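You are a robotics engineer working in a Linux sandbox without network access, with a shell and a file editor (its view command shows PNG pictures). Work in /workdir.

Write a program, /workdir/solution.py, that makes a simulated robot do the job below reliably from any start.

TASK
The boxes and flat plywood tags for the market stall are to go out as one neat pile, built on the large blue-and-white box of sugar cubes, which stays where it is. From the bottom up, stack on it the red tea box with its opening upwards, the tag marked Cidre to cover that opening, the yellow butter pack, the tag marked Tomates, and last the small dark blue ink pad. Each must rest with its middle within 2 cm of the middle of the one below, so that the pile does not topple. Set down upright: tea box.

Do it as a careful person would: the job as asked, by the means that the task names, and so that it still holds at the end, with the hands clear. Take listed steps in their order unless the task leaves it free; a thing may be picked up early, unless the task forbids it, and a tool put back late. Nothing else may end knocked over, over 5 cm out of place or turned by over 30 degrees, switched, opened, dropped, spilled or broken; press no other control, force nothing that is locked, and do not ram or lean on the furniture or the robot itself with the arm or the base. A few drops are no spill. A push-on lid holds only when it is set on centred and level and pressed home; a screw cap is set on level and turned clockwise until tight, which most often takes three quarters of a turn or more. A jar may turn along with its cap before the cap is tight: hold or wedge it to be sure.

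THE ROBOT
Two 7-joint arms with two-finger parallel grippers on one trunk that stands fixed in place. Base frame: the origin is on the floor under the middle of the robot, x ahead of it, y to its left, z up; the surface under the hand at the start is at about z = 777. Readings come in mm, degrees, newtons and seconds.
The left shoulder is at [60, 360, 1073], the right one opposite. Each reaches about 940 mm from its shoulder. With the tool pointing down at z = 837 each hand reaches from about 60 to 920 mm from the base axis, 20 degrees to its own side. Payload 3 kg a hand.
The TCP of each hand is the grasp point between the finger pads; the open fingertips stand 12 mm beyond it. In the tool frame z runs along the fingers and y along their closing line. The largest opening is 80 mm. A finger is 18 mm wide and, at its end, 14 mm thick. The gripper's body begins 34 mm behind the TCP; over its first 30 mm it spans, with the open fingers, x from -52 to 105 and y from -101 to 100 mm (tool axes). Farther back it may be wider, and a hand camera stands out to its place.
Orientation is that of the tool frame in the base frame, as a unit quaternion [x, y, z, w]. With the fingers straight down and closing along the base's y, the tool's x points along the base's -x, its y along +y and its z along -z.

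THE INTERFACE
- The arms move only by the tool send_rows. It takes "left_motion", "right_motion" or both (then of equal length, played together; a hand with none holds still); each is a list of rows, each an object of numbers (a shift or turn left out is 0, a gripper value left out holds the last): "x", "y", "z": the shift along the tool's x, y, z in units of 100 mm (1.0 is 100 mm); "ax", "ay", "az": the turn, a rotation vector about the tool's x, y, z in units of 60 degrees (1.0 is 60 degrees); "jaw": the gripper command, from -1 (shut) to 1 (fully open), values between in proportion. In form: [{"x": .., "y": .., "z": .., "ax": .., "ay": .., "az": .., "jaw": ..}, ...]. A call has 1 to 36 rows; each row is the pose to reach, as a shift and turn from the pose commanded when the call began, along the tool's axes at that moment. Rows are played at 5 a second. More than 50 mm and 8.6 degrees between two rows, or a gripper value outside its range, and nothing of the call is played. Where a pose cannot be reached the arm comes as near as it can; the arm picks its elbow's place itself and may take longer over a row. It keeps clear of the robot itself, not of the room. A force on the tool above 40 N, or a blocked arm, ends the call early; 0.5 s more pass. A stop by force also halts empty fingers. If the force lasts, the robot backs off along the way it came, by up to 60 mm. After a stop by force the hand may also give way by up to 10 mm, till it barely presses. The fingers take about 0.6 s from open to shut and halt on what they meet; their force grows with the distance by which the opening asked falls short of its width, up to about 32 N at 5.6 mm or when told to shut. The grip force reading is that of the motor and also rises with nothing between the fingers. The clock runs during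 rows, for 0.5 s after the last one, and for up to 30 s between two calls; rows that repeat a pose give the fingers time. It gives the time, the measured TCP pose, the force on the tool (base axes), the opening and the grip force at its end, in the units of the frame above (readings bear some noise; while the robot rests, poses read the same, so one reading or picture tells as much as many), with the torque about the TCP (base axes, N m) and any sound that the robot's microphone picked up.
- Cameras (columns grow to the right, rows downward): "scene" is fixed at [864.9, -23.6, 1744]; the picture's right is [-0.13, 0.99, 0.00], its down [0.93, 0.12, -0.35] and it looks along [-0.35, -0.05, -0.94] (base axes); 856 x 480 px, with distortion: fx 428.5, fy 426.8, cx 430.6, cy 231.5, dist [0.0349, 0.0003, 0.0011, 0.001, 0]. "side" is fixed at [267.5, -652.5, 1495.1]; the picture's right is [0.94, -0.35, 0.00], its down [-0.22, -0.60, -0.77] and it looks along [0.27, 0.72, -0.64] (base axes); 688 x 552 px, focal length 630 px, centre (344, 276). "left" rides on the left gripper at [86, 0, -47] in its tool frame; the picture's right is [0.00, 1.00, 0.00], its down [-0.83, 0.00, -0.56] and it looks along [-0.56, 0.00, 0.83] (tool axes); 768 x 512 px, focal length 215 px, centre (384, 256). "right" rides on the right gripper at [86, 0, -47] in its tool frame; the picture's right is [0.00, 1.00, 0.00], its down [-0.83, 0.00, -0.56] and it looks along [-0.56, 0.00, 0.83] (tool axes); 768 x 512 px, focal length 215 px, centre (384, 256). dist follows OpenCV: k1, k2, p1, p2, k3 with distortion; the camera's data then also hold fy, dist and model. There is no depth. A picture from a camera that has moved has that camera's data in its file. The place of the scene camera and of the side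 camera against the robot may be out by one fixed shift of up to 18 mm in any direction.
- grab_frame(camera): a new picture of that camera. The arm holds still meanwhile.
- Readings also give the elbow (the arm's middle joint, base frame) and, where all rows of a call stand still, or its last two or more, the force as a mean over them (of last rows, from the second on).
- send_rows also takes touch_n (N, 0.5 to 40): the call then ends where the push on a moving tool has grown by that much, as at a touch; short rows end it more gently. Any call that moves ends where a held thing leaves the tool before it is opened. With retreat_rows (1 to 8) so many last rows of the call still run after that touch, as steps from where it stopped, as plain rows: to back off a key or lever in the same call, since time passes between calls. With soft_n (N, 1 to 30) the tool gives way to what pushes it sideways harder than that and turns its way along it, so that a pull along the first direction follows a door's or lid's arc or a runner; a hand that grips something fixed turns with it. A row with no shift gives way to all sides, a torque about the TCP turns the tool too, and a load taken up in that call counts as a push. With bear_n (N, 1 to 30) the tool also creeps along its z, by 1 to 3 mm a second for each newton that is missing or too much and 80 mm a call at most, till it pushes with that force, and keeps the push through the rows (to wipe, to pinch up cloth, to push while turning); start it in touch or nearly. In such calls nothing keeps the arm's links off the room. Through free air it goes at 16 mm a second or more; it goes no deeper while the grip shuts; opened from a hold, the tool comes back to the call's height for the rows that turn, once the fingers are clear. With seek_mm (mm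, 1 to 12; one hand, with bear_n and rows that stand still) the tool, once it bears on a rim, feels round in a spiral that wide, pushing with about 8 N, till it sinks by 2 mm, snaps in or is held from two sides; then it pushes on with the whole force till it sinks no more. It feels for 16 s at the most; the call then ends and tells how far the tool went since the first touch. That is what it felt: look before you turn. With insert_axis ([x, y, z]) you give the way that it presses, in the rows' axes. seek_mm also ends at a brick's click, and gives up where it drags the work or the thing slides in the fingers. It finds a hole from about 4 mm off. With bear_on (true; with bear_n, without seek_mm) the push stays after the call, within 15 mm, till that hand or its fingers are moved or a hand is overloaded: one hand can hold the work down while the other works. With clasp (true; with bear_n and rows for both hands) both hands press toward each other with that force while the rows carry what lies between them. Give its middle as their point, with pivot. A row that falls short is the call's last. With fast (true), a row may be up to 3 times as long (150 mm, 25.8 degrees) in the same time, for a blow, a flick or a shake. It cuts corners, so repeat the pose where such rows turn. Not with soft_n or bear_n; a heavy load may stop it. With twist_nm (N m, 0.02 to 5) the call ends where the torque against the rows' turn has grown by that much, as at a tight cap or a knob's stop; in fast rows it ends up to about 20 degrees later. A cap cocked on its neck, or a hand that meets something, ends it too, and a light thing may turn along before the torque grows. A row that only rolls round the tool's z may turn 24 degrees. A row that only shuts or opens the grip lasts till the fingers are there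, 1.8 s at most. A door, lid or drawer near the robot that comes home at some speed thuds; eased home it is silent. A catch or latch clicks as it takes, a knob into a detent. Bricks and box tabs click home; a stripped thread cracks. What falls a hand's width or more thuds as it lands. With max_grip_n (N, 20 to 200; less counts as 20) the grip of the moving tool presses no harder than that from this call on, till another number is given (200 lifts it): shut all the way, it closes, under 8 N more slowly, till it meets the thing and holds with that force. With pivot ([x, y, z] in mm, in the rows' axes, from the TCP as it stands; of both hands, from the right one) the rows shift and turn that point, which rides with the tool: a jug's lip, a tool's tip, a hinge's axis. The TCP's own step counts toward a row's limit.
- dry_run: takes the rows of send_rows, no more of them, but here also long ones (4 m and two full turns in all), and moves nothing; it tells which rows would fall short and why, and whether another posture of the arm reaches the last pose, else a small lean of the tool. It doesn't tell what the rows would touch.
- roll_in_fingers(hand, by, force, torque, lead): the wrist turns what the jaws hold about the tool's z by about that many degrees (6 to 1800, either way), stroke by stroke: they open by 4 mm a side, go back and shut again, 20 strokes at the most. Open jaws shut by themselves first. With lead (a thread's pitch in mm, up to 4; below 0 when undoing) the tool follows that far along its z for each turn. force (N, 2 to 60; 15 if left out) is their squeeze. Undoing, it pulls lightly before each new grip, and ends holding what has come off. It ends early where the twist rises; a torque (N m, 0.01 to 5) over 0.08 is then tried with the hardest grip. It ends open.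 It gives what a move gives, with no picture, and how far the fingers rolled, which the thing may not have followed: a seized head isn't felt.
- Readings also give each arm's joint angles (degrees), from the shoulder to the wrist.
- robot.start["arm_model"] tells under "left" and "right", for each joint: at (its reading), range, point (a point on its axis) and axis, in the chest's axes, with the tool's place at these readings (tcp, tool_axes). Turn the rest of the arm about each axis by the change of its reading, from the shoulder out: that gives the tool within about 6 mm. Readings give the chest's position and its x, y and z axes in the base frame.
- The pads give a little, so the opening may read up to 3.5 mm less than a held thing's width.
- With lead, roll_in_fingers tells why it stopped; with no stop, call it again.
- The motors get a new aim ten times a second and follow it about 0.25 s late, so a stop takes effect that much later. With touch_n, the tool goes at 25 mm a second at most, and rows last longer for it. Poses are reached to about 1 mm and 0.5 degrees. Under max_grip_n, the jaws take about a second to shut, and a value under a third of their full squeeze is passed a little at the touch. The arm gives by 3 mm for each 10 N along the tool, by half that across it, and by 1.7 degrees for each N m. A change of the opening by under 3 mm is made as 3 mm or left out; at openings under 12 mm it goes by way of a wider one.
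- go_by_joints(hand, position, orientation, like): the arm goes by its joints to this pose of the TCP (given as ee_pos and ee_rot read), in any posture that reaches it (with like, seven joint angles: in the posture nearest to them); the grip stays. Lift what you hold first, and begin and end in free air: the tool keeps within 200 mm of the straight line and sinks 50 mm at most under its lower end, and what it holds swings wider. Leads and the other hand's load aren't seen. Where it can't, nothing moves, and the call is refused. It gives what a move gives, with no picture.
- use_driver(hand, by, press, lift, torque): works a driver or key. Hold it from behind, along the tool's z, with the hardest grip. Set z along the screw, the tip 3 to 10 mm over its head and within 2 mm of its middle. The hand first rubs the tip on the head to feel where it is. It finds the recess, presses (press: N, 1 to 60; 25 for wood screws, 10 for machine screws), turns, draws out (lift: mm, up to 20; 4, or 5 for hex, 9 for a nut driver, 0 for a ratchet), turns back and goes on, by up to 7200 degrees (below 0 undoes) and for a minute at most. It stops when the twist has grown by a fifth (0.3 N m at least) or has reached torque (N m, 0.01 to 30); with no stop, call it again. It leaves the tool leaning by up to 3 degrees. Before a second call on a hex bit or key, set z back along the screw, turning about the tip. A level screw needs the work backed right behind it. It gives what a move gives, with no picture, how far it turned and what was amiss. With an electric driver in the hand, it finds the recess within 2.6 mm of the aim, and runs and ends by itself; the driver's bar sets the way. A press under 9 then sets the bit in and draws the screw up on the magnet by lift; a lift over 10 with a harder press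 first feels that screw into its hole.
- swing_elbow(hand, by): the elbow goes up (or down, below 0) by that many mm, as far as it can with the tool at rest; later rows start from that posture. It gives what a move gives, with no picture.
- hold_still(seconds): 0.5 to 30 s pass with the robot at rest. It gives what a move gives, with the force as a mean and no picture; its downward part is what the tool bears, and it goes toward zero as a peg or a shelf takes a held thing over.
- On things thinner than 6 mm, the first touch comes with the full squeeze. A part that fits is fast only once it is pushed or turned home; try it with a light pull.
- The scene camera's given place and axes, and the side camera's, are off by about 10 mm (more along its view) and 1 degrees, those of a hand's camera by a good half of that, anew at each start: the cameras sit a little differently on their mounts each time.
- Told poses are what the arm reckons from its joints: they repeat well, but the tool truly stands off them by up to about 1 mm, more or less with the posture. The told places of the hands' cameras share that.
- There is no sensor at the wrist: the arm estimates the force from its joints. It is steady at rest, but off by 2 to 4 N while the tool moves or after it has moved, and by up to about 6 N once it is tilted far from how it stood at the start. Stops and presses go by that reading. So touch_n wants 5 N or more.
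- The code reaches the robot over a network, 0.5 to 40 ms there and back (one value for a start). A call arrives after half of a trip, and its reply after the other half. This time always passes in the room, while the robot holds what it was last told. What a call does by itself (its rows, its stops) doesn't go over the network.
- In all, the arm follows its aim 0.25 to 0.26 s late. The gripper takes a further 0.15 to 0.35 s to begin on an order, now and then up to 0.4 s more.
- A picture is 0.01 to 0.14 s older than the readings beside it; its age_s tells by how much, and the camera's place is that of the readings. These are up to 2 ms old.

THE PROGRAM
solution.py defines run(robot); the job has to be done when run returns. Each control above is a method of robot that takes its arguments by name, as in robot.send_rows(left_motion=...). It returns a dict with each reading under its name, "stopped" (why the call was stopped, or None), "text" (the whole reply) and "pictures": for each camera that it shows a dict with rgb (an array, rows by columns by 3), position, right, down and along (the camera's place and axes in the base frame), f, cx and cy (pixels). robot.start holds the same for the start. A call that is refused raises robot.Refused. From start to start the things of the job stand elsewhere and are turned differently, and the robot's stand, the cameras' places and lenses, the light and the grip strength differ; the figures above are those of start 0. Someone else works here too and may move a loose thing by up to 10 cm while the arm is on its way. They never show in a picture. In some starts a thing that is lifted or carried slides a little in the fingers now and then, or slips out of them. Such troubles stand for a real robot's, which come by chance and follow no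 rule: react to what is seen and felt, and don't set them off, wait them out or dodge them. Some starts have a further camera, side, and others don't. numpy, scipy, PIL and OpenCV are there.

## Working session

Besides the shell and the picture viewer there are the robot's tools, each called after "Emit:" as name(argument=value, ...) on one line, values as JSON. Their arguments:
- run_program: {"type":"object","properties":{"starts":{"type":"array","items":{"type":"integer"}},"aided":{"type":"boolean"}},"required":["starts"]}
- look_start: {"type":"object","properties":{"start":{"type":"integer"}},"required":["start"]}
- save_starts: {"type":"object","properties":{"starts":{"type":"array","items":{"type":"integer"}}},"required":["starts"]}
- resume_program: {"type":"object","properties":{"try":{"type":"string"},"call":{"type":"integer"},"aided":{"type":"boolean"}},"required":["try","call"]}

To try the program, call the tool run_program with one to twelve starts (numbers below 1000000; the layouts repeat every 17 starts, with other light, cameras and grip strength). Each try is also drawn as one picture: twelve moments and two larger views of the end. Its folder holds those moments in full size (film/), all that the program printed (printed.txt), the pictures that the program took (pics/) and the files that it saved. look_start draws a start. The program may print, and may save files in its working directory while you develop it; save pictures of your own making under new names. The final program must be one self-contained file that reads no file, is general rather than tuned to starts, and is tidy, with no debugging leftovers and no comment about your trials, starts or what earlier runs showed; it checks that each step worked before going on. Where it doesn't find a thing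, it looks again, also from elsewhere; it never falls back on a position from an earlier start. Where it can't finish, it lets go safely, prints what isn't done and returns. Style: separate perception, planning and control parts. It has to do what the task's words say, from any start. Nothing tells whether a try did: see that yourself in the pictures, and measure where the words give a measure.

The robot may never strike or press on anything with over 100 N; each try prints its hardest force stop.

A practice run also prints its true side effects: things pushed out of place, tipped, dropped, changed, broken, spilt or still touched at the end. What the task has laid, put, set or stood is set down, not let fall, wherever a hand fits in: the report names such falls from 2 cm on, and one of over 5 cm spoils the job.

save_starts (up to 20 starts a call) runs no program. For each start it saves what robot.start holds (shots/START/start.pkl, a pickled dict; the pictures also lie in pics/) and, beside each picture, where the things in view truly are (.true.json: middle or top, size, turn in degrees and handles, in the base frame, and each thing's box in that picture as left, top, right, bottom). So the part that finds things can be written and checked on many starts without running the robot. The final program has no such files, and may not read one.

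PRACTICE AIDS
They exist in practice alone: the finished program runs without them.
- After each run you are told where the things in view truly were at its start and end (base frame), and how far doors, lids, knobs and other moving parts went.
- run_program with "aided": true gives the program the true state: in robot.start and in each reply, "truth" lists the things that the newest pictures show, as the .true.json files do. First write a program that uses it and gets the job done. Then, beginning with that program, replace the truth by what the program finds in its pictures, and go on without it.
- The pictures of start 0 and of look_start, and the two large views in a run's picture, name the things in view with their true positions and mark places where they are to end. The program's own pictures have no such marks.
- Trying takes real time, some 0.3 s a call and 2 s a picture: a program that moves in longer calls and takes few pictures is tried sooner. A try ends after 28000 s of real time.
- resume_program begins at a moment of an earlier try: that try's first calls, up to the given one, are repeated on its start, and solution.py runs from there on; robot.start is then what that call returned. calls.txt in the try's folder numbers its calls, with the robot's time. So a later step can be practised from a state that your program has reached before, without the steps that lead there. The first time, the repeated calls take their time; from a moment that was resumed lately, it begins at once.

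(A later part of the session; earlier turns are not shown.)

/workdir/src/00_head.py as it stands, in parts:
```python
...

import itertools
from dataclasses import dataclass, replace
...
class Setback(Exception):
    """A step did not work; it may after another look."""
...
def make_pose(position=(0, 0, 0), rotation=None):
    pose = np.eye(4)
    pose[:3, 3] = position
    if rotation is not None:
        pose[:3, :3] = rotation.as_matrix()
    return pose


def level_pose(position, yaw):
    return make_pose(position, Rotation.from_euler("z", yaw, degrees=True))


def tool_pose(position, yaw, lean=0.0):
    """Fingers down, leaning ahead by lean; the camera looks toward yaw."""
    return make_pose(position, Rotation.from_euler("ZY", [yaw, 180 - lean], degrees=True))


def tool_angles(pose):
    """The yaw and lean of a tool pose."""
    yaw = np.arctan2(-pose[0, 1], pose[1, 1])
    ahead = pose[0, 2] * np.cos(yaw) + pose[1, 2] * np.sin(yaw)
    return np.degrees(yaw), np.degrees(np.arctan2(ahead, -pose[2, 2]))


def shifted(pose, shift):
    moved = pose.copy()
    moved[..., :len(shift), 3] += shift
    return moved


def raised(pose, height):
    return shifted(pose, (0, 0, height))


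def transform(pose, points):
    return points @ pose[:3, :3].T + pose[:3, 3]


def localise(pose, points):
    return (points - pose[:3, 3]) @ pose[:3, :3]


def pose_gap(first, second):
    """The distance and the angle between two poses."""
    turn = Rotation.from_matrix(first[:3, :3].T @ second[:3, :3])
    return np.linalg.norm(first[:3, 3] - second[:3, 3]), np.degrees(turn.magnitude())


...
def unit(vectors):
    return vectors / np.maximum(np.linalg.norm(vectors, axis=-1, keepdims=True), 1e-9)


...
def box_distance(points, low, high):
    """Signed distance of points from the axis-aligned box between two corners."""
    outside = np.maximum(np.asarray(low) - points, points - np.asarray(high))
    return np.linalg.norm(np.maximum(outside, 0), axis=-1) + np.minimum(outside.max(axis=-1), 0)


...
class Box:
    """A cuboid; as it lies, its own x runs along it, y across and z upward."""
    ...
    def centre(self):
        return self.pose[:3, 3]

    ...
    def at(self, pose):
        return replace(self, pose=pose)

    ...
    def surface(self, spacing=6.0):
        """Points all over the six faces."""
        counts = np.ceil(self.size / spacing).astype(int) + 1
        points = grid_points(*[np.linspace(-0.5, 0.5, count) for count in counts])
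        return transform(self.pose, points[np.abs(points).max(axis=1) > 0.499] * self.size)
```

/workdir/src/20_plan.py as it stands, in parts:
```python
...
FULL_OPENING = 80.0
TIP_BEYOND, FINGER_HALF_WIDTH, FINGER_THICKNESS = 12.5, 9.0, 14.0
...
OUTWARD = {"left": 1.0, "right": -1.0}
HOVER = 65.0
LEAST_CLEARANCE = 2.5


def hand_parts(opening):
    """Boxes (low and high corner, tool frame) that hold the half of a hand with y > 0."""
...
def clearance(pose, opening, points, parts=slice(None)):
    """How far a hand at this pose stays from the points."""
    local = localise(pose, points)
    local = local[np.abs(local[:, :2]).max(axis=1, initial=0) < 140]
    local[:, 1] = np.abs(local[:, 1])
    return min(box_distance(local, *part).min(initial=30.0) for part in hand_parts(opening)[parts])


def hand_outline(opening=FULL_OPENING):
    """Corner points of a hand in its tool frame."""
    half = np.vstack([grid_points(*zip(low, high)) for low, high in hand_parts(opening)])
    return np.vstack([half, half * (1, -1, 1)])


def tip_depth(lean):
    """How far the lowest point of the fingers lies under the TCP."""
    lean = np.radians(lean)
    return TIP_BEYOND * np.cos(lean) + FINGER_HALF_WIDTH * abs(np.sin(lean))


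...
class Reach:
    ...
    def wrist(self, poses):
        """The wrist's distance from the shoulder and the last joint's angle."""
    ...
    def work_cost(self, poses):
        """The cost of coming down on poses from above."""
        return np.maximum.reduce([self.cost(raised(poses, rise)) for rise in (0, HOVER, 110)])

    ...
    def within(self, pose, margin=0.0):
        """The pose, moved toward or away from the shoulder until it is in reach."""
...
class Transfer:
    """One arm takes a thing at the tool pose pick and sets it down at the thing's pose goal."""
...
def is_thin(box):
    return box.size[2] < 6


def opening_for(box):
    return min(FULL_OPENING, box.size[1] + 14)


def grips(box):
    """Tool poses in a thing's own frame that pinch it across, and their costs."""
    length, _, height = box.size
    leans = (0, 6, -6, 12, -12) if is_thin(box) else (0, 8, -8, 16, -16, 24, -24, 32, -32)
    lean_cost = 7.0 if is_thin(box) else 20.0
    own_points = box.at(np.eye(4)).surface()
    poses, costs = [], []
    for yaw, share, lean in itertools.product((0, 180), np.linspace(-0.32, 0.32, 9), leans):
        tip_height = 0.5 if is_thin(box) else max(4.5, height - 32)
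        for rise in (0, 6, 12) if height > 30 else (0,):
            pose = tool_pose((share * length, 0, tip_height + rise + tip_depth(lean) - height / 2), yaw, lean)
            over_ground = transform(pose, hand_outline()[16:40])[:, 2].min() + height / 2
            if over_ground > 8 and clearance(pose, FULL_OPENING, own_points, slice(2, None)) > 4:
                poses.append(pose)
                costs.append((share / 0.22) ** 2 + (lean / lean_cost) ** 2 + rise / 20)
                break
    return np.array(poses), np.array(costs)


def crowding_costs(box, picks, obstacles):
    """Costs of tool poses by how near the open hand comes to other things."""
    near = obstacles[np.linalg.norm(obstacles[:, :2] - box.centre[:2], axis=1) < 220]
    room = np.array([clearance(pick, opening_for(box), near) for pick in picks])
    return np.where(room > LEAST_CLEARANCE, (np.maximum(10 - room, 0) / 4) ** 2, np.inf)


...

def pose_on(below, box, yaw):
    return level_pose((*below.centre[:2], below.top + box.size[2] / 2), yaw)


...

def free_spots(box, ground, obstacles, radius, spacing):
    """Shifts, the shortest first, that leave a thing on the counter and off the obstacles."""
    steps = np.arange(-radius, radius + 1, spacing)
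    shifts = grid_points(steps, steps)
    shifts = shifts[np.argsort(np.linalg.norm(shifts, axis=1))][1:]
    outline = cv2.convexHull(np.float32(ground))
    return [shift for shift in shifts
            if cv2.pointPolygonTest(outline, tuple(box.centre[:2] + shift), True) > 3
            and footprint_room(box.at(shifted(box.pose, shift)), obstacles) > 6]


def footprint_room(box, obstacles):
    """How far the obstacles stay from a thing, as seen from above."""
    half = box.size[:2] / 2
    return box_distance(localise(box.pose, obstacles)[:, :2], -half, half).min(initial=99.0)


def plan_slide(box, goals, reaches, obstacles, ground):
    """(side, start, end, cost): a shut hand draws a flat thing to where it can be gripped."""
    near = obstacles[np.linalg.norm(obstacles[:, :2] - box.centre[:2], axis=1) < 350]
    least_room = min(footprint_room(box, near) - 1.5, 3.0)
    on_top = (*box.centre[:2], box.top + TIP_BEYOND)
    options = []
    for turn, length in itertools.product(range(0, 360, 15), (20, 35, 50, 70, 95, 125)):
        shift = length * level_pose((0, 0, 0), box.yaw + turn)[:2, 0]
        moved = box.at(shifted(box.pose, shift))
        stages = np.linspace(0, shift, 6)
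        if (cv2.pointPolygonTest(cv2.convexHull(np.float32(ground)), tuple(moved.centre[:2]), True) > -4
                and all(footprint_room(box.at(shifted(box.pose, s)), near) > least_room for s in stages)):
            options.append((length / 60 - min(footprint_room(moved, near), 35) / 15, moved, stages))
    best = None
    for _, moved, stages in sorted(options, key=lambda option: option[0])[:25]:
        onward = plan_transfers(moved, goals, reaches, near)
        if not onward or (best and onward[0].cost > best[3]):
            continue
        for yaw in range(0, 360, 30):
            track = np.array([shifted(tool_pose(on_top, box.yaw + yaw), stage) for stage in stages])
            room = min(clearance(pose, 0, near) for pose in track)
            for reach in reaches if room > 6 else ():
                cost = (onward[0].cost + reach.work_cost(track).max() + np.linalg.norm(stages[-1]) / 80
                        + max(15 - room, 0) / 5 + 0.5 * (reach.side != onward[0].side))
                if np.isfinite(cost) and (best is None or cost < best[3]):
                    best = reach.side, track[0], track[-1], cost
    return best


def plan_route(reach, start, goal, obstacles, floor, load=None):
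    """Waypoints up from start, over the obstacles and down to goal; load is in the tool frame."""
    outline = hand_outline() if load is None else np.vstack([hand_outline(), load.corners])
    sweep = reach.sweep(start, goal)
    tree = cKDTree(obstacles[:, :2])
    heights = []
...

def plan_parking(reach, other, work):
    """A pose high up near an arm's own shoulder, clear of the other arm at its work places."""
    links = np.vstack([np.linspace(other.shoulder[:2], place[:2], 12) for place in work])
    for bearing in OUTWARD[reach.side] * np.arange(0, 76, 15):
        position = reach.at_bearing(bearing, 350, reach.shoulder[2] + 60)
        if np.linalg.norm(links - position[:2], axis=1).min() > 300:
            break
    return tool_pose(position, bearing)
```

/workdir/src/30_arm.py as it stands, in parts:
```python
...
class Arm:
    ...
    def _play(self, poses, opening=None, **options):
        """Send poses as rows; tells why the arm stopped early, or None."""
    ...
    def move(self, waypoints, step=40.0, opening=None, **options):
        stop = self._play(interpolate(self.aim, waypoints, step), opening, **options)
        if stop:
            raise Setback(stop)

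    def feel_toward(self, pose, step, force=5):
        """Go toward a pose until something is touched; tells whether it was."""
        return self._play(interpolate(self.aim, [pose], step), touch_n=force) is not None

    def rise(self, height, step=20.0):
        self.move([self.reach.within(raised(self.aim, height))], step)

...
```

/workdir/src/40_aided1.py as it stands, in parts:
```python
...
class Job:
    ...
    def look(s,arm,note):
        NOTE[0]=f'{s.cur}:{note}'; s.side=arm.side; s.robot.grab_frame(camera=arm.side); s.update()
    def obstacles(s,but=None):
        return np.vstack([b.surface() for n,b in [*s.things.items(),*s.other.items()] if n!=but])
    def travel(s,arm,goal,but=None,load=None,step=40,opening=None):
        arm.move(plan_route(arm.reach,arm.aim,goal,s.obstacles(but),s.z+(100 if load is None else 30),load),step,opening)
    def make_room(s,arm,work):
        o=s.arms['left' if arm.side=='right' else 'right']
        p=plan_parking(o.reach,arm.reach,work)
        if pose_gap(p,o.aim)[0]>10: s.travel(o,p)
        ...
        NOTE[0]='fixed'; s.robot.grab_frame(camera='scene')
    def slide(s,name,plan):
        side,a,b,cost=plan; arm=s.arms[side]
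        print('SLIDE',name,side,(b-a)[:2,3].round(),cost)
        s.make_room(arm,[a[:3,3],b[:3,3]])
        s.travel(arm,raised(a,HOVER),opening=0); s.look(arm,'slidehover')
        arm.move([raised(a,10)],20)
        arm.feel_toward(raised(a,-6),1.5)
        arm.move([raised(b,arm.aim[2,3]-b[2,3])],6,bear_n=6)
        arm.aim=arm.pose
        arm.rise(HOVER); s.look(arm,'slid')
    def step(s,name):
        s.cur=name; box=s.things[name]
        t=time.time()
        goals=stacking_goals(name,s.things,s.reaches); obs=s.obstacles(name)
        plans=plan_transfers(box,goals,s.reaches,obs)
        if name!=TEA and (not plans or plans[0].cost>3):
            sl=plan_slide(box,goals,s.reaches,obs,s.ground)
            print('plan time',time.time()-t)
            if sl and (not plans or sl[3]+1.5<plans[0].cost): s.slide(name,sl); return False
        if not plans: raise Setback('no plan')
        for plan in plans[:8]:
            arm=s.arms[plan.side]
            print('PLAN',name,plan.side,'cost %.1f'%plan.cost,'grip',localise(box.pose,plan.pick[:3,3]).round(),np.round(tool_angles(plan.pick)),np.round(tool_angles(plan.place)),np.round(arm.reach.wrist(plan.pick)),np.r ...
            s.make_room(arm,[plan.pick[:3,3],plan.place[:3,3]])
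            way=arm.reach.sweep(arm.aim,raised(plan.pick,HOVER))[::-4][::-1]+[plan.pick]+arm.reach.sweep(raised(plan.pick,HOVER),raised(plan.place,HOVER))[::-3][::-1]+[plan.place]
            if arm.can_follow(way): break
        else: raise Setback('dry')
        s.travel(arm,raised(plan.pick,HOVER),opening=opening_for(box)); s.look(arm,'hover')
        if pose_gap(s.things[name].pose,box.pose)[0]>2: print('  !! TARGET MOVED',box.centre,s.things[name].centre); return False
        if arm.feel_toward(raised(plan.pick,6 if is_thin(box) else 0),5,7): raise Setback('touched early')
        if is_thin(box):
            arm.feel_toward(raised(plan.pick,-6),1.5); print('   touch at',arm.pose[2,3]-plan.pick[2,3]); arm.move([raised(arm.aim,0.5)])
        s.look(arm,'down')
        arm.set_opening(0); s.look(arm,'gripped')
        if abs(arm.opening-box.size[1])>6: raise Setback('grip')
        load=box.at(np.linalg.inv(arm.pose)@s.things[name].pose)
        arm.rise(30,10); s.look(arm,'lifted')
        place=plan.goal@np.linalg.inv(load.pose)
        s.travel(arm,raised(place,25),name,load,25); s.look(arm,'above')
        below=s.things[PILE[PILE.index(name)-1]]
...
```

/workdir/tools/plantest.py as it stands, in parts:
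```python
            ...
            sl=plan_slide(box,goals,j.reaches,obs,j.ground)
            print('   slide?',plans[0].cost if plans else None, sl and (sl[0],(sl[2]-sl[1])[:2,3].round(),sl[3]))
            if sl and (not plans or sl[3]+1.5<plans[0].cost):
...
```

```bash
cd /workdir; python3 - <<'E'
import re
s=open('src/20_plan.py').read()
a=s.index('def free_spots'); b=s.index('def plan_parking')
new='''def footprint_room(box, obstacles):
    """How far the obstacles stay from a thing, as seen from above."""
    half = box.size[:2] / 2
    return box_distance(localise(box.pose, obstacles)[:, :2], -half, half).min(initial=99.0)


def depth_in(ground, position):
    """How far a position lies inside the outline of the places known to be counter."""
    return cv2.pointPolygonTest(cv2.convexHull(np.float32(ground)), tuple(map(float, position[:2])), True)


@dataclass(frozen=True)
class Push:
    """The fingers, at this opening, push a thing along the counter by its edge."""

    side: str
    start: np.ndarray
    end: np.ndarray
    opening: float
    cost: float


def pushers(box, face, slant):
    """(tool pose, opening, cost) for each way to stand just behind one side face of a thing."""
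    depth, breadth = box.size[:2] / 2 if face % 180 == 0 else box.size[1::-1] / 2
    frame = level_pose((*box.centre[:2], box.bottom), box.yaw + face)
    aside = -depth * np.tan(np.radians(slant))
    height = TIP_BEYOND + (0.8 if is_thin(box) else 5.0)
    for turn, opening, cost in ((0, 24, 0), (180, 24, 0), (0, 0, 0.5), (180, 0, 0.5), (90, 0, 1), (270, 0, 1)):
        sideways = turn % 180 != 0
        thickness = (FINGER_THICKNESS if box.size[2] < 25 else 26) if sideways else FINGER_HALF_WIDTH + 2
        if abs(aside) + opening / 2 + 5 < breadth:
            position = transform(frame, np.array([-depth - thickness - PUSH_RUN_UP, aside, height]))
            yield tool_pose(position, box.yaw + face + turn), opening, cost + (slant / 30) ** 2


def plan_push(box, goals, reaches, obstacles, ground):
    """The best push that brings a crowded thing to where it can be gripped, or None."""
    near = obstacles[np.linalg.norm(obstacles[:, :2] - box.centre[:2], axis=1) < 330]
    least_room = min(footprint_room(box, near) - 2, 3.0)
    least_depth = min(depth_in(ground, box.centre), 0) - 3
    best = None
    for face, slant in itertools.product((0, 90, 180, 270), (0, 12, -12, 24, -24)):
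        run_up = (PUSH_RUN_UP + 2) * level_pose((0, 0, 0), box.yaw + face)[:2, 0]
        way = level_pose((0, 0, 0), box.yaw + face + slant)[:2, 0]
        hands = [hand for hand in pushers(box, face, slant) if clearance(*hand[:2], near) > 4]
        for length in range(15, 151, 15):
            moved = box.at(shifted(box.pose, length * way))
            hands = [hand for hand in hands if clearance(shifted(hand[0], run_up + length * way), hand[1], near) > 4]
            if not hands or footprint_room(moved, near) < least_room or depth_in(ground, moved.centre) < least_depth:
                break
            options = []
            for (start, opening, cost), reach in itertools.product(hands, reaches):
                end = shifted(start, run_up + length * way)
                cost += length / 80 + reach.work_cost(np.array([start, end])).max()
                options.append(Push(reach.side, start, end, opening, cost))
            push = min(options, key=lambda option: option.cost)
            if push.cost < (best.cost if best else np.inf):
                for onward in plan_transfers(moved, goals, reaches, near)[:1]:
                    if best is None or push.cost + onward.cost < best.cost:
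                        best = replace(push, cost=push.cost + onward.cost)
    return best


def plan_route(reach, start, goal, obstacles, floor, load=None):
    """Waypoints up from start, over the obstacles and down to goal; load is in the tool frame."""
    outline = hand_surface() if load is None else np.vstack([hand_surface(), load.surface(15)])
    origin = obstacles[:, :2].min(axis=0) - 100
    cells = ((obstacles[:, :2] - origin) // 5).astype(int)
    tops = np.full(cells.max(axis=0) + 20, float(floor))
    np.maximum.at(tops, tuple(cells.T), obstacles[:, 2] + 20)
    tops = ndimage.maximum_filter(tops, 11)
    sweep = reach.sweep(start, goal)
    heights = []
    for pose in sweep:
        points = transform(pose, outline)
        under = tops[tuple(np.clip((points[:, :2] - origin) // 5, 0, np.array(tops.shape) - 1).astype(int).T)]
        heights.append(pose[2, 3] + (under - points[:, 2]).max())
    heights = ndimage.maximum_filter1d(heights, 3)
    heights[[0, -1]] = np.maximum(heights[[0, -1]], (start[2, 3], goal[2, 3]))
    heights = np.minimum(np.maximum.accumulate(heights), np.maximum.accumulate(heights[::-1])[::-1])
    return [*(reach.within(raised(pose, height - pose[2, 3])) for pose, height in zip(sweep, heights)), goal]


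'''
s=s[:a]+new+s[b:]
s=s.replace("LEAST_CLEARANCE = 2.5\n","LEAST_CLEARANCE = 2.5\nPUSH_RUN_UP = 5.0\n")
a=s.index('def hand_outline'); b=s.index('def tip_depth')
s=s[:a]+'''def hand_surface(parts=slice(None), spacing=20):
    """Points all over the open hand, in its tool frame."""
    half = np.vstack([Box(make_pose(np.add(low, high) / 2), np.subtract(high, low)).surface(spacing)
                      for low, high in hand_parts(FULL_OPENING)[parts]])
    return np.vstack([half, half * (1, -1, 1)])


'''+s[b:]
s=s.replace('''def grips(box):
    """Tool poses in a thing's own frame that pinch it across, and their costs."""
    length, _, height = box.size
''','''@functools.cache
def grips(length, width, height):
    """Tool poses in a thing's own frame that pinch it across, and their costs."""
    box = Box(np.eye(4), np.array([length, width, height]))
''').replace("own_points = box.at(np.eye(4)).surface()","own_points, body = box.surface(), hand_surface(BODY, 300)").replace("hand_outline()[16:40]","body").replace("slice(2, None)","BODY").replace("grips(box)","grips(*box.size)").replace("HOVER = 65.0","BODY = slice(2, None)\nHOVER = 65.0")
a=s.index('def crowding_costs'); b=s.index('def pose_on')
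s=s[:a]+'''def crowding_cost(pick, opening, obstacles):
    """The cost of a tool pose by how near the open hand comes to other things."""
    room = clearance(pick, opening, obstacles)
    return (max(10 - room, 0) / 4) ** 2 if room > LEAST_CLEARANCE else np.inf


def plan_transfers(box, goals, reaches, obstacles=np.empty((0, 3)), count=1):
    """The best ways to bring a thing to one of the (pose, cost) goals, the best first."""
    if box.size[1] > FULL_OPENING - 1:
        return []
    held, grip_costs = grips(*box.size)
    picks = box.pose @ held
    places = np.array([goal @ held for goal, _ in goals])
    costs = np.array([reach.work_cost(picks) + reach.work_cost(places)
                      + np.abs(reach.wrist(picks)[1] - reach.wrist(places)[1]) / 400 for reach in reaches])
    costs += grip_costs + np.array([[cost] for _, cost in goals])
    near = obstacles[np.linalg.norm(obstacles[:, :2] - box.centre[:2], axis=1) < 220]
    plans = []
    for grip in np.argsort(costs.min(axis=(0, 1))):
        if costs[..., grip].min() >= (plans[-1].cost if len(plans) == count else np.inf):
            break
        crowding = crowding_cost(picks[grip], opening_for(box), near)
        for reach, by_goal in zip(reaches, costs[..., grip] + crowding):
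            goal = by_goal.argmin()
            if np.isfinite(by_goal[goal]):
                plans.append(Transfer(reach.side, picks[grip], places[goal, grip], goals[goal][0], by_goal[goal]))
        plans = sorted(plans, key=lambda plan: plan.cost)[:count]
    return plans


'''+s[b:]
s=s.replace('''    local = local[np.abs(local[:, :2]).max(axis=1, initial=0) < 140]
    local[:, 1] = np.abs(local[:, 1])
    return min(box_distance(local, *part).min(initial=30.0) for part in hand_parts(opening)[parts])
''','''    local[:, 1] = np.abs(local[:, 1])
    room = 15.0
    for low, high in hand_parts(opening)[parts]:
        close = local[(local[:, 2] < high[2] + room) & (local[:, 1] < high[1] + room)]
        room = box_distance(close, low, high).min(initial=room)
    return room
''').replace('"""How far a hand at this pose stays from the points."""','"""How far a hand at this pose stays from the points, up to 15 mm."""')
open('src/20_plan.py','w').write(s)
s=open('src/00_head.py').read().replace("import itertools","import functools\nimport itertools"); open('src/00_head.py','w').write(s)
s=open('src/30_arm.py').read()
s=s.replace('''    def rise(self''','''    def skim(self, touched_z):
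        """From a touch of the counter, lift the fingertips just clear of it."""
        for _ in range(6):
            error = touched_z + 0.8 - self.pose[2, 3]
            if abs(error) < 0.45:
                return
            self._play([raised(self.aim, np.clip(error, -0.7, 0.7))])

    def rise(self''')
open('src/30_arm.py','w').write(s)
s=open('src/40_aided1.py').read()
a=s.index('    def slide('); b=s.index('    def step(')
s=s[:a]+'''    def slide(s,name,plan):
        side,a,b=plan.side,plan.start,plan.end; arm=s.arms[side]; box=s.things[name]
        print('SLIDE',name,side,(b-a)[:2,3].round(),plan.cost,plan.opening,tool_angles(a),'from',box.centre,box.yaw)
        s.make_room(arm,[a[:3,3],b[:3,3]])
        s.travel(arm,raised(a,HOVER),opening=plan.opening); s.look(arm,'slidehover')
        if pose_gap(s.things[name].pose,box.pose)[0]>2: print('  !! TARGET MOVED',box.centre,s.things[name].centre); return False
        if arm.feel_toward(raised(a,6 if is_thin(box) else 0),5,7): raise Setback('touched early')
        if is_thin(box):
            arm.feel_toward(raised(a,-6),1.5); arm.skim(arm.pose[2,3])
        arm.feel_toward(raised(b,arm.aim[2,3]-b[2,3]),5,8)
        arm.move([shifted(arm.aim,-4*unit((b-a)[:2,3]))])
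        arm.rise(HOVER); s.look(arm,'slid')
'''+s[b:]
s=s.replace("plan_slide(","plan_push(").replace("sl[3]","sl.cost").replace("s.reaches,obs)\n","s.reaches,obs,8)\n").replace("arm.move([raised(arm.aim,0.5)])","z=arm.pose[2,3]; arm.skim(z); print('   touch skim',arm.pose[2,3]-z)")
open('src/40_aided1.py','w').write(s)
s=open('tools/plantest.py').read()
s=s.replace("plan_slide(","plan_push(").replace("sl[3]","sl.cost").replace("sl[0]","sl.side,sl.opening,round(tool_angles(sl.start)[0]-box.yaw)").replace("sl[2]-sl[1]","sl.end-sl.start")
open('tools/plantest.py','w').write(s)
E
cat src/00_head.py src/20_plan.py src/30_arm.py src/40_aided1.py > solution.py; python3 tools/plantest.py | grep -A1 -E 'slide|NO|---' | grep -v '^--$'
```

```text
--- 0
   tea box left cost 4.0 grip [-34.  -0.  21.] [-49.  16.] rel 0 [698. -31.] [609. -18.] 0.2s
--- 1
   tea box left cost 8.5 grip [-45.   0.  21.] [-5.  8.] rel 0 [587. -24.] [ 265. -133.] 0.1s
   slide? 5.9359870671845245 ('right', 24, 0, array([97., -8.]), np.float64(3.012103229168453))
   tag Cidre left cost 1.8 grip [ 8.  0. 12.] [-5.  0.] rel 0 [375.  19.] [227.  55.] 0.3s
--- 2
   tea box right cost 1.6 grip [ 0.  0. 20.] [-44.   0.] rel 0 [676.  72.] [567.  75.] 0.1s
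--- 3
   tea box right cost 1.8 grip [-11.   0.  21.] [-47.   8.] rel 0 [683.  70.] [359. -50.] 0.1s
   slide? 4.430347891838401 ('left', 0, -90, array([  97., -104.]), np.float64(3.367250975999292))
   tag Tomates left cost 4.4 grip [-32.   0.  12.] [-47.   6.] rel 0 [516. -12.] [593. -64.] 1.1s
   slide? None None
  NO PLAN ink pad
--- 4
   tea box left cost 9.1 grip [-45.  -0.  22.] [ 5. 24.] rel 0 [707. -54.] [ 513. -109.] 0.1s
--- 5
   tea box left cost 6.0 grip [-34.  -0.  34.] [-46.  32.] rel 0 [696. -30.] [548.  24.] 0.1s
   slide? None None
  NO PLAN tag Cidre
   butter pack right cost 0.1 grip [0. 0. 0.] [-46.   0.] rel 0 [339.  57.] [633.  41.] 0.0s
--- 6
   tea box left cost 13.3 grip [-34.  -0.  21.] [-42.  16.] rel -60 [557. -27.] [689.  25.] 0.1s
   slide? None ('left', 0, 0, array([ 83., -50.]), np.float64(3.0854032471774233))
   tag Cidre right cost 1.3 grip [-8. -0. 12.] [-42.   6.] rel 0 [577.  73.] [665.  31.] 0.5s
   slide? 7.104548929677705 ('right', 0, 90, array([-11.,  18.]), np.float64(6.8077648478069985))
   butter pack right cost 7.1 grip [-32.   0.   3.] [138. -32.] rel 0 [507. -99.] [ 579. -140.] 0.2s
--- 7
   tea box left cost 4.1 grip [-34.  -0.  21.] [-40.  16.] rel 0 [687. -27.] [613.  -0.] 0.1s
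   slide? 3.9452570734367387 ('right', 24, 90, array([13., 34.]), np.float64(3.8929419754761687))
   ink pad right cost 3.9 grip [-22.   0.  13.] [140. -24.] rel 0 [ 451. -100.] [ 578. -116.] 1.6s
--- 8
   tea box right cost 3.0 grip [-11.  -0.  33.] [-45.  16.] rel 0 [670.  64.] [429. -29.] 0.1s
--- 9
   tea box left cost 1.0 grip [ 0.  0. 20.] [-4.  0.] rel 0 [614. -29.] [513.  48.] 0.1s
   slide? 4.003120168111256 ('left', 0, 90, array([-79.,  21.]), np.float64(3.509723592765356))
   butter pack left cost 4.0 grip [32. -0.  3.] [ -4. -24.] rel 0 [644.  14.] [605.  45.] 0.6s
--- 10
   tea box left cost 1.8 grip [ 0.  0. 19.] [-3.  0.] rel 0 [644. -25.] [349. -58.] 0.1s
--- 11
   tea box left cost 1.9 grip [-11.   0.  20.] [-5.  0.] rel 0 [669. -35.] [491.  10.] 0.1s
--- 12
   tea box left cost 11.8 grip [ 0.  0. 19.] [6. 0.] rel 0 [603. -36.] [391.  -8.] 0.1s
   slide? None ('right', 24, 0, array([141.,  15.]), np.float64(1.8678264179535535))
   tag Cidre left cost 0.3 grip [-8.  0. 11.] [6. 0.] rel 0 [286.  26.] [387.  -8.] 0.1s
   slide? None None
  NO PLAN butter pack
   tag Tomates left cost 1.7 grip [ 8.  0. 12.] [ 6. -6.] rel 0 [251. -18.] [436.  -8.] 0.0s
   slide? 4.120115564659495 ('right', 24, 0, array([126.,  13.]), np.float64(2.2830927587392535))
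   ink pad left cost 0.6 grip [ 0.  0. 11.] [ 6. -8.] rel 0 [261.  13.] [438.  -8.] 0.8s
--- 13
   tea box left cost 2.6 grip [ 0.  0. 20.] [-1.  0.] rel 0 [612. -26.] [538. -22.] 0.1s
--- 14
   tea box left cost 2.0 grip [-22.   0.  27.] [-38.  16.] rel 0 [663. -24.] [663.  11.] 0.1s
--- 15
   tea box left cost 2.6 grip [ 0.  0. 19.] [-3.  0.] rel 0 [615. -31.] [459.  75.] 0.1s
--- 16
   tea box left cost 24.4 grip [-45.   0.  22.] [-38.  24.] rel -30 [707. -28.] [678.  54.] 0.1s
   slide? 4.405927350635713 ('left', 24, 0, array([ 17., -14.]), np.float64(4.584875659078609))
   tag Cidre right cost 4.4 grip [-32.  -0.  12.] [-38.   6.] rel 0 [612.  84.] [690.   6.] 0.5s
   slide? 5.526881552214308 ('left', 24, 0, array([ 17., -14.]), np.float64(5.701507684841303))
   tag Tomates right cost 5.5 grip [-24.  -0.  13.] [-38.  12.] rel 0 [483.  93.] [681.   7.] 0.4s
```

```bash
cd /workdir && ls -la . src tools data viz | head -100 && cat src/00_head.py
```

```text
.:
total 72
drwxr-xr-x 10 agent agent  4096 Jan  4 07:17 .
drwxr-xr-x 22 root  root   4096 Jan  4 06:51 ..
drwxr-xr-x  6 agent agent  4096 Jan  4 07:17 data
drwxr-xr-x  2 agent agent  4096 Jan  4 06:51 pics
drwxr-xr-x 10 agent agent  4096 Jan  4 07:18 runs
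drwxr-xr-x 22 agent agent  4096 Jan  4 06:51 shots
-rw-r--r--  1 agent agent 30536 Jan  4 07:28 solution.py
drwxr-xr-x  2 agent agent  4096 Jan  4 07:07 src
drwxr-xr-x  3 agent agent  4096 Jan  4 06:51 start0
drwxr-xr-x  2 agent agent  4096 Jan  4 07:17 tools
drwxr-xr-x  2 agent agent  4096 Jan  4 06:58 viz

data:
total 24
drwxr-xr-x  6 agent agent 4096 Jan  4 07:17 .
drwxr-xr-x 10 agent agent 4096 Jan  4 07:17 ..
drwxr-xr-x  2 agent agent 4096 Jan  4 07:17 004_start0
drwxr-xr-x  2 agent agent 4096 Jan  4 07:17 004_start1
drwxr-xr-x  2 agent agent 4096 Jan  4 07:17 004_start16
drwxr-xr-x  2 agent agent 4096 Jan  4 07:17 004_start6

src:
total 48
drwxr-xr-x  2 agent agent  4096 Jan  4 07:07 .
drwxr-xr-x 10 agent agent  4096 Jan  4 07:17 ..
-rw-r--r--  1 agent agent  4356 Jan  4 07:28 00_head.py
-rw-r--r--  1 agent agent 13872 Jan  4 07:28 20_plan.py
-rw-r--r--  1 agent agent  4146 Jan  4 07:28 30_arm.py
-rw-r--r--  1 agent agent  8162 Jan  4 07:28 40_aided1.py

tools:
total 28
drwxr-xr-x  2 agent agent 4096 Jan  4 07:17 .
drwxr-xr-x 10 agent agent 4096 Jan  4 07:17 ..
-rw-r--r--  1 agent agent 2146 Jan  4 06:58 expbase.py
-rwxr-xr-x  1 agent agent  187 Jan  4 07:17 keep.sh
-rw-r--r--  1 agent agent  702 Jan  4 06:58 mont.py
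-rw-r--r--  1 agent agent 1486 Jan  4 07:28 plantest.py
-rw-r--r--  1 agent agent  667 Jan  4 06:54 summ.py

viz:
total 16944
drwxr-xr-x  2 agent agent    4096 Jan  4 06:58 .
drwxr-xr-x 10 agent agent    4096 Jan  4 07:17 ..
-rw-r--r--  1 agent agent 2256534 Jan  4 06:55 hand.png
-rw-r--r--  1 agent agent 2811168 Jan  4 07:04 m.png
-rw-r--r--  1 agent agent 2470490 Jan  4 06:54 scene_0.png
-rw-r--r--  1 agent agent 2401951 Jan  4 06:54 scene_12.png
-rw-r--r--  1 agent agent 2486706 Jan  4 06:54 scene_16.png
-rw-r--r--  1 agent agent 2430588 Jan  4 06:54 scene_4.png
-rw-r--r--  1 agent agent 2466277 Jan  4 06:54 scene_8.png
"""Stack the tea box, two tags, the butter pack and the ink pad on the sugar box.

Lengths are in mm and angles in degrees. Poses are 4 x 4 matrices, in the base
frame unless their name says otherwise.
"""

import functools
import itertools
from dataclasses import dataclass, replace

import cv2
import numpy as np
from scipy import ndimage
from scipy.optimize import least_squares
from scipy.spatial import cKDTree
from scipy.spatial.transform import Rotation

SUGAR, TEA, BUTTER, INK = "sugar box", "tea box", "butter pack", "ink pad"
CIDRE, TOMATES = "tag Cidre", "tag Tomates"
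TAGS = (CIDRE, TOMATES)
PILE = (SUGAR, TEA, CIDRE, BUTTER, TOMATES, INK)
SIDES = ("left", "right")

# Rough length, width and height; the pictures and the fingers refine them.
ROUGH_SIZE = {
    SUGAR: (170, 112, 54),
    TEA: (140, 66, 78),
    CIDRE: (100, 70, 3),
    BUTTER: (100, 62, 40),
    TOMATES: (100, 70, 3),
    INK: (90, 60, 14),
}
ROUGH_COUNTER_Z = 777.0


class Setback(Exception):
    """A step did not work; it may after another look."""


# ---------------------------------------------------------------------------
# Geometry
# ---------------------------------------------------------------------------


def make_pose(position=(0, 0, 0), rotation=None):
    pose = np.eye(4)
    pose[:3, 3] = position
    if rotation is not None:
        pose[:3, :3] = rotation.as_matrix()
    return pose


def level_pose(position, yaw):
    return make_pose(position, Rotation.from_euler("z", yaw, degrees=True))


def tool_pose(position, yaw, lean=0.0):
    """Fingers down, leaning ahead by lean; the camera looks toward yaw."""
    return make_pose(position, Rotation.from_euler("ZY", [yaw, 180 - lean], degrees=True))


def tool_angles(pose):
    """The yaw and lean of a tool pose."""
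    yaw = np.arctan2(-pose[0, 1], pose[1, 1])
    ahead = pose[0, 2] * np.cos(yaw) + pose[1, 2] * np.sin(yaw)
    return np.degrees(yaw), np.degrees(np.arctan2(ahead, -pose[2, 2]))


def shifted(pose, shift):
    moved = pose.copy()
    moved[..., :len(shift), 3] += shift
    return moved


def raised(pose, height):
    return shifted(pose, (0, 0, height))


def transform(pose, points):
    return points @ pose[:3, :3].T + pose[:3, 3]


def localise(pose, points):
    return (points - pose[:3, 3]) @ pose[:3, :3]


def pose_gap(first, second):
    """The distance and the angle between two poses."""
    turn = Rotation.from_matrix(first[:3, :3].T @ second[:3, :3])
    return np.linalg.norm(first[:3, 3] - second[:3, 3]), np.degrees(turn.magnitude())


def wrap(angle, period=360.0):
    return (angle + period / 2) % period - period / 2


def unit(vectors):
    return vectors / np.maximum(np.linalg.norm(vectors, axis=-1, keepdims=True), 1e-9)


def grid_points(*axes):
    return np.stack(np.meshgrid(*axes, indexing="ij"), axis=-1).reshape(-1, len(axes))


def box_distance(points, low, high):
    """Signed distance of points from the axis-aligned box between two corners."""
    outside = np.maximum(np.asarray(low) - points, points - np.asarray(high))
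    return np.linalg.norm(np.maximum(outside, 0), axis=-1) + np.minimum(outside.max(axis=-1), 0)


@dataclass(frozen=True)
class Box:
    """A cuboid; as it lies, its own x runs along it, y across and z upward."""

    pose: np.ndarray
    size: np.ndarray

    @property
    def centre(self):
        return self.pose[:3, 3]

    @property
    def yaw(self):
        return np.degrees(np.arctan2(self.pose[1, 0], self.pose[0, 0]))

    @property
    def corners(self):
        return transform(self.pose, grid_points(*[(-0.5, 0.5)] * 3) * self.size)

    @property
    def top(self):
        return self.corners[:, 2].max()

    @property
    def bottom(self):
        return self.corners[:, 2].min()

    def at(self, pose):
        return replace(self, pose=pose)

    def distance(self, points):
        return box_distance(localise(self.pose, points), -self.size / 2, self.size / 2)

    def offset_from(self, other):
        return np.linalg.norm(self.centre[:2] - other.centre[:2])

    def surface(self, spacing=6.0):
        """Points all over the six faces."""
        counts = np.ceil(self.size / spacing).astype(int) + 1
        points = grid_points(*[np.linspace(-0.5, 0.5, count) for count in counts])
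        return transform(self.pose, points[np.abs(points).max(axis=1) > 0.499] * self.size)
```

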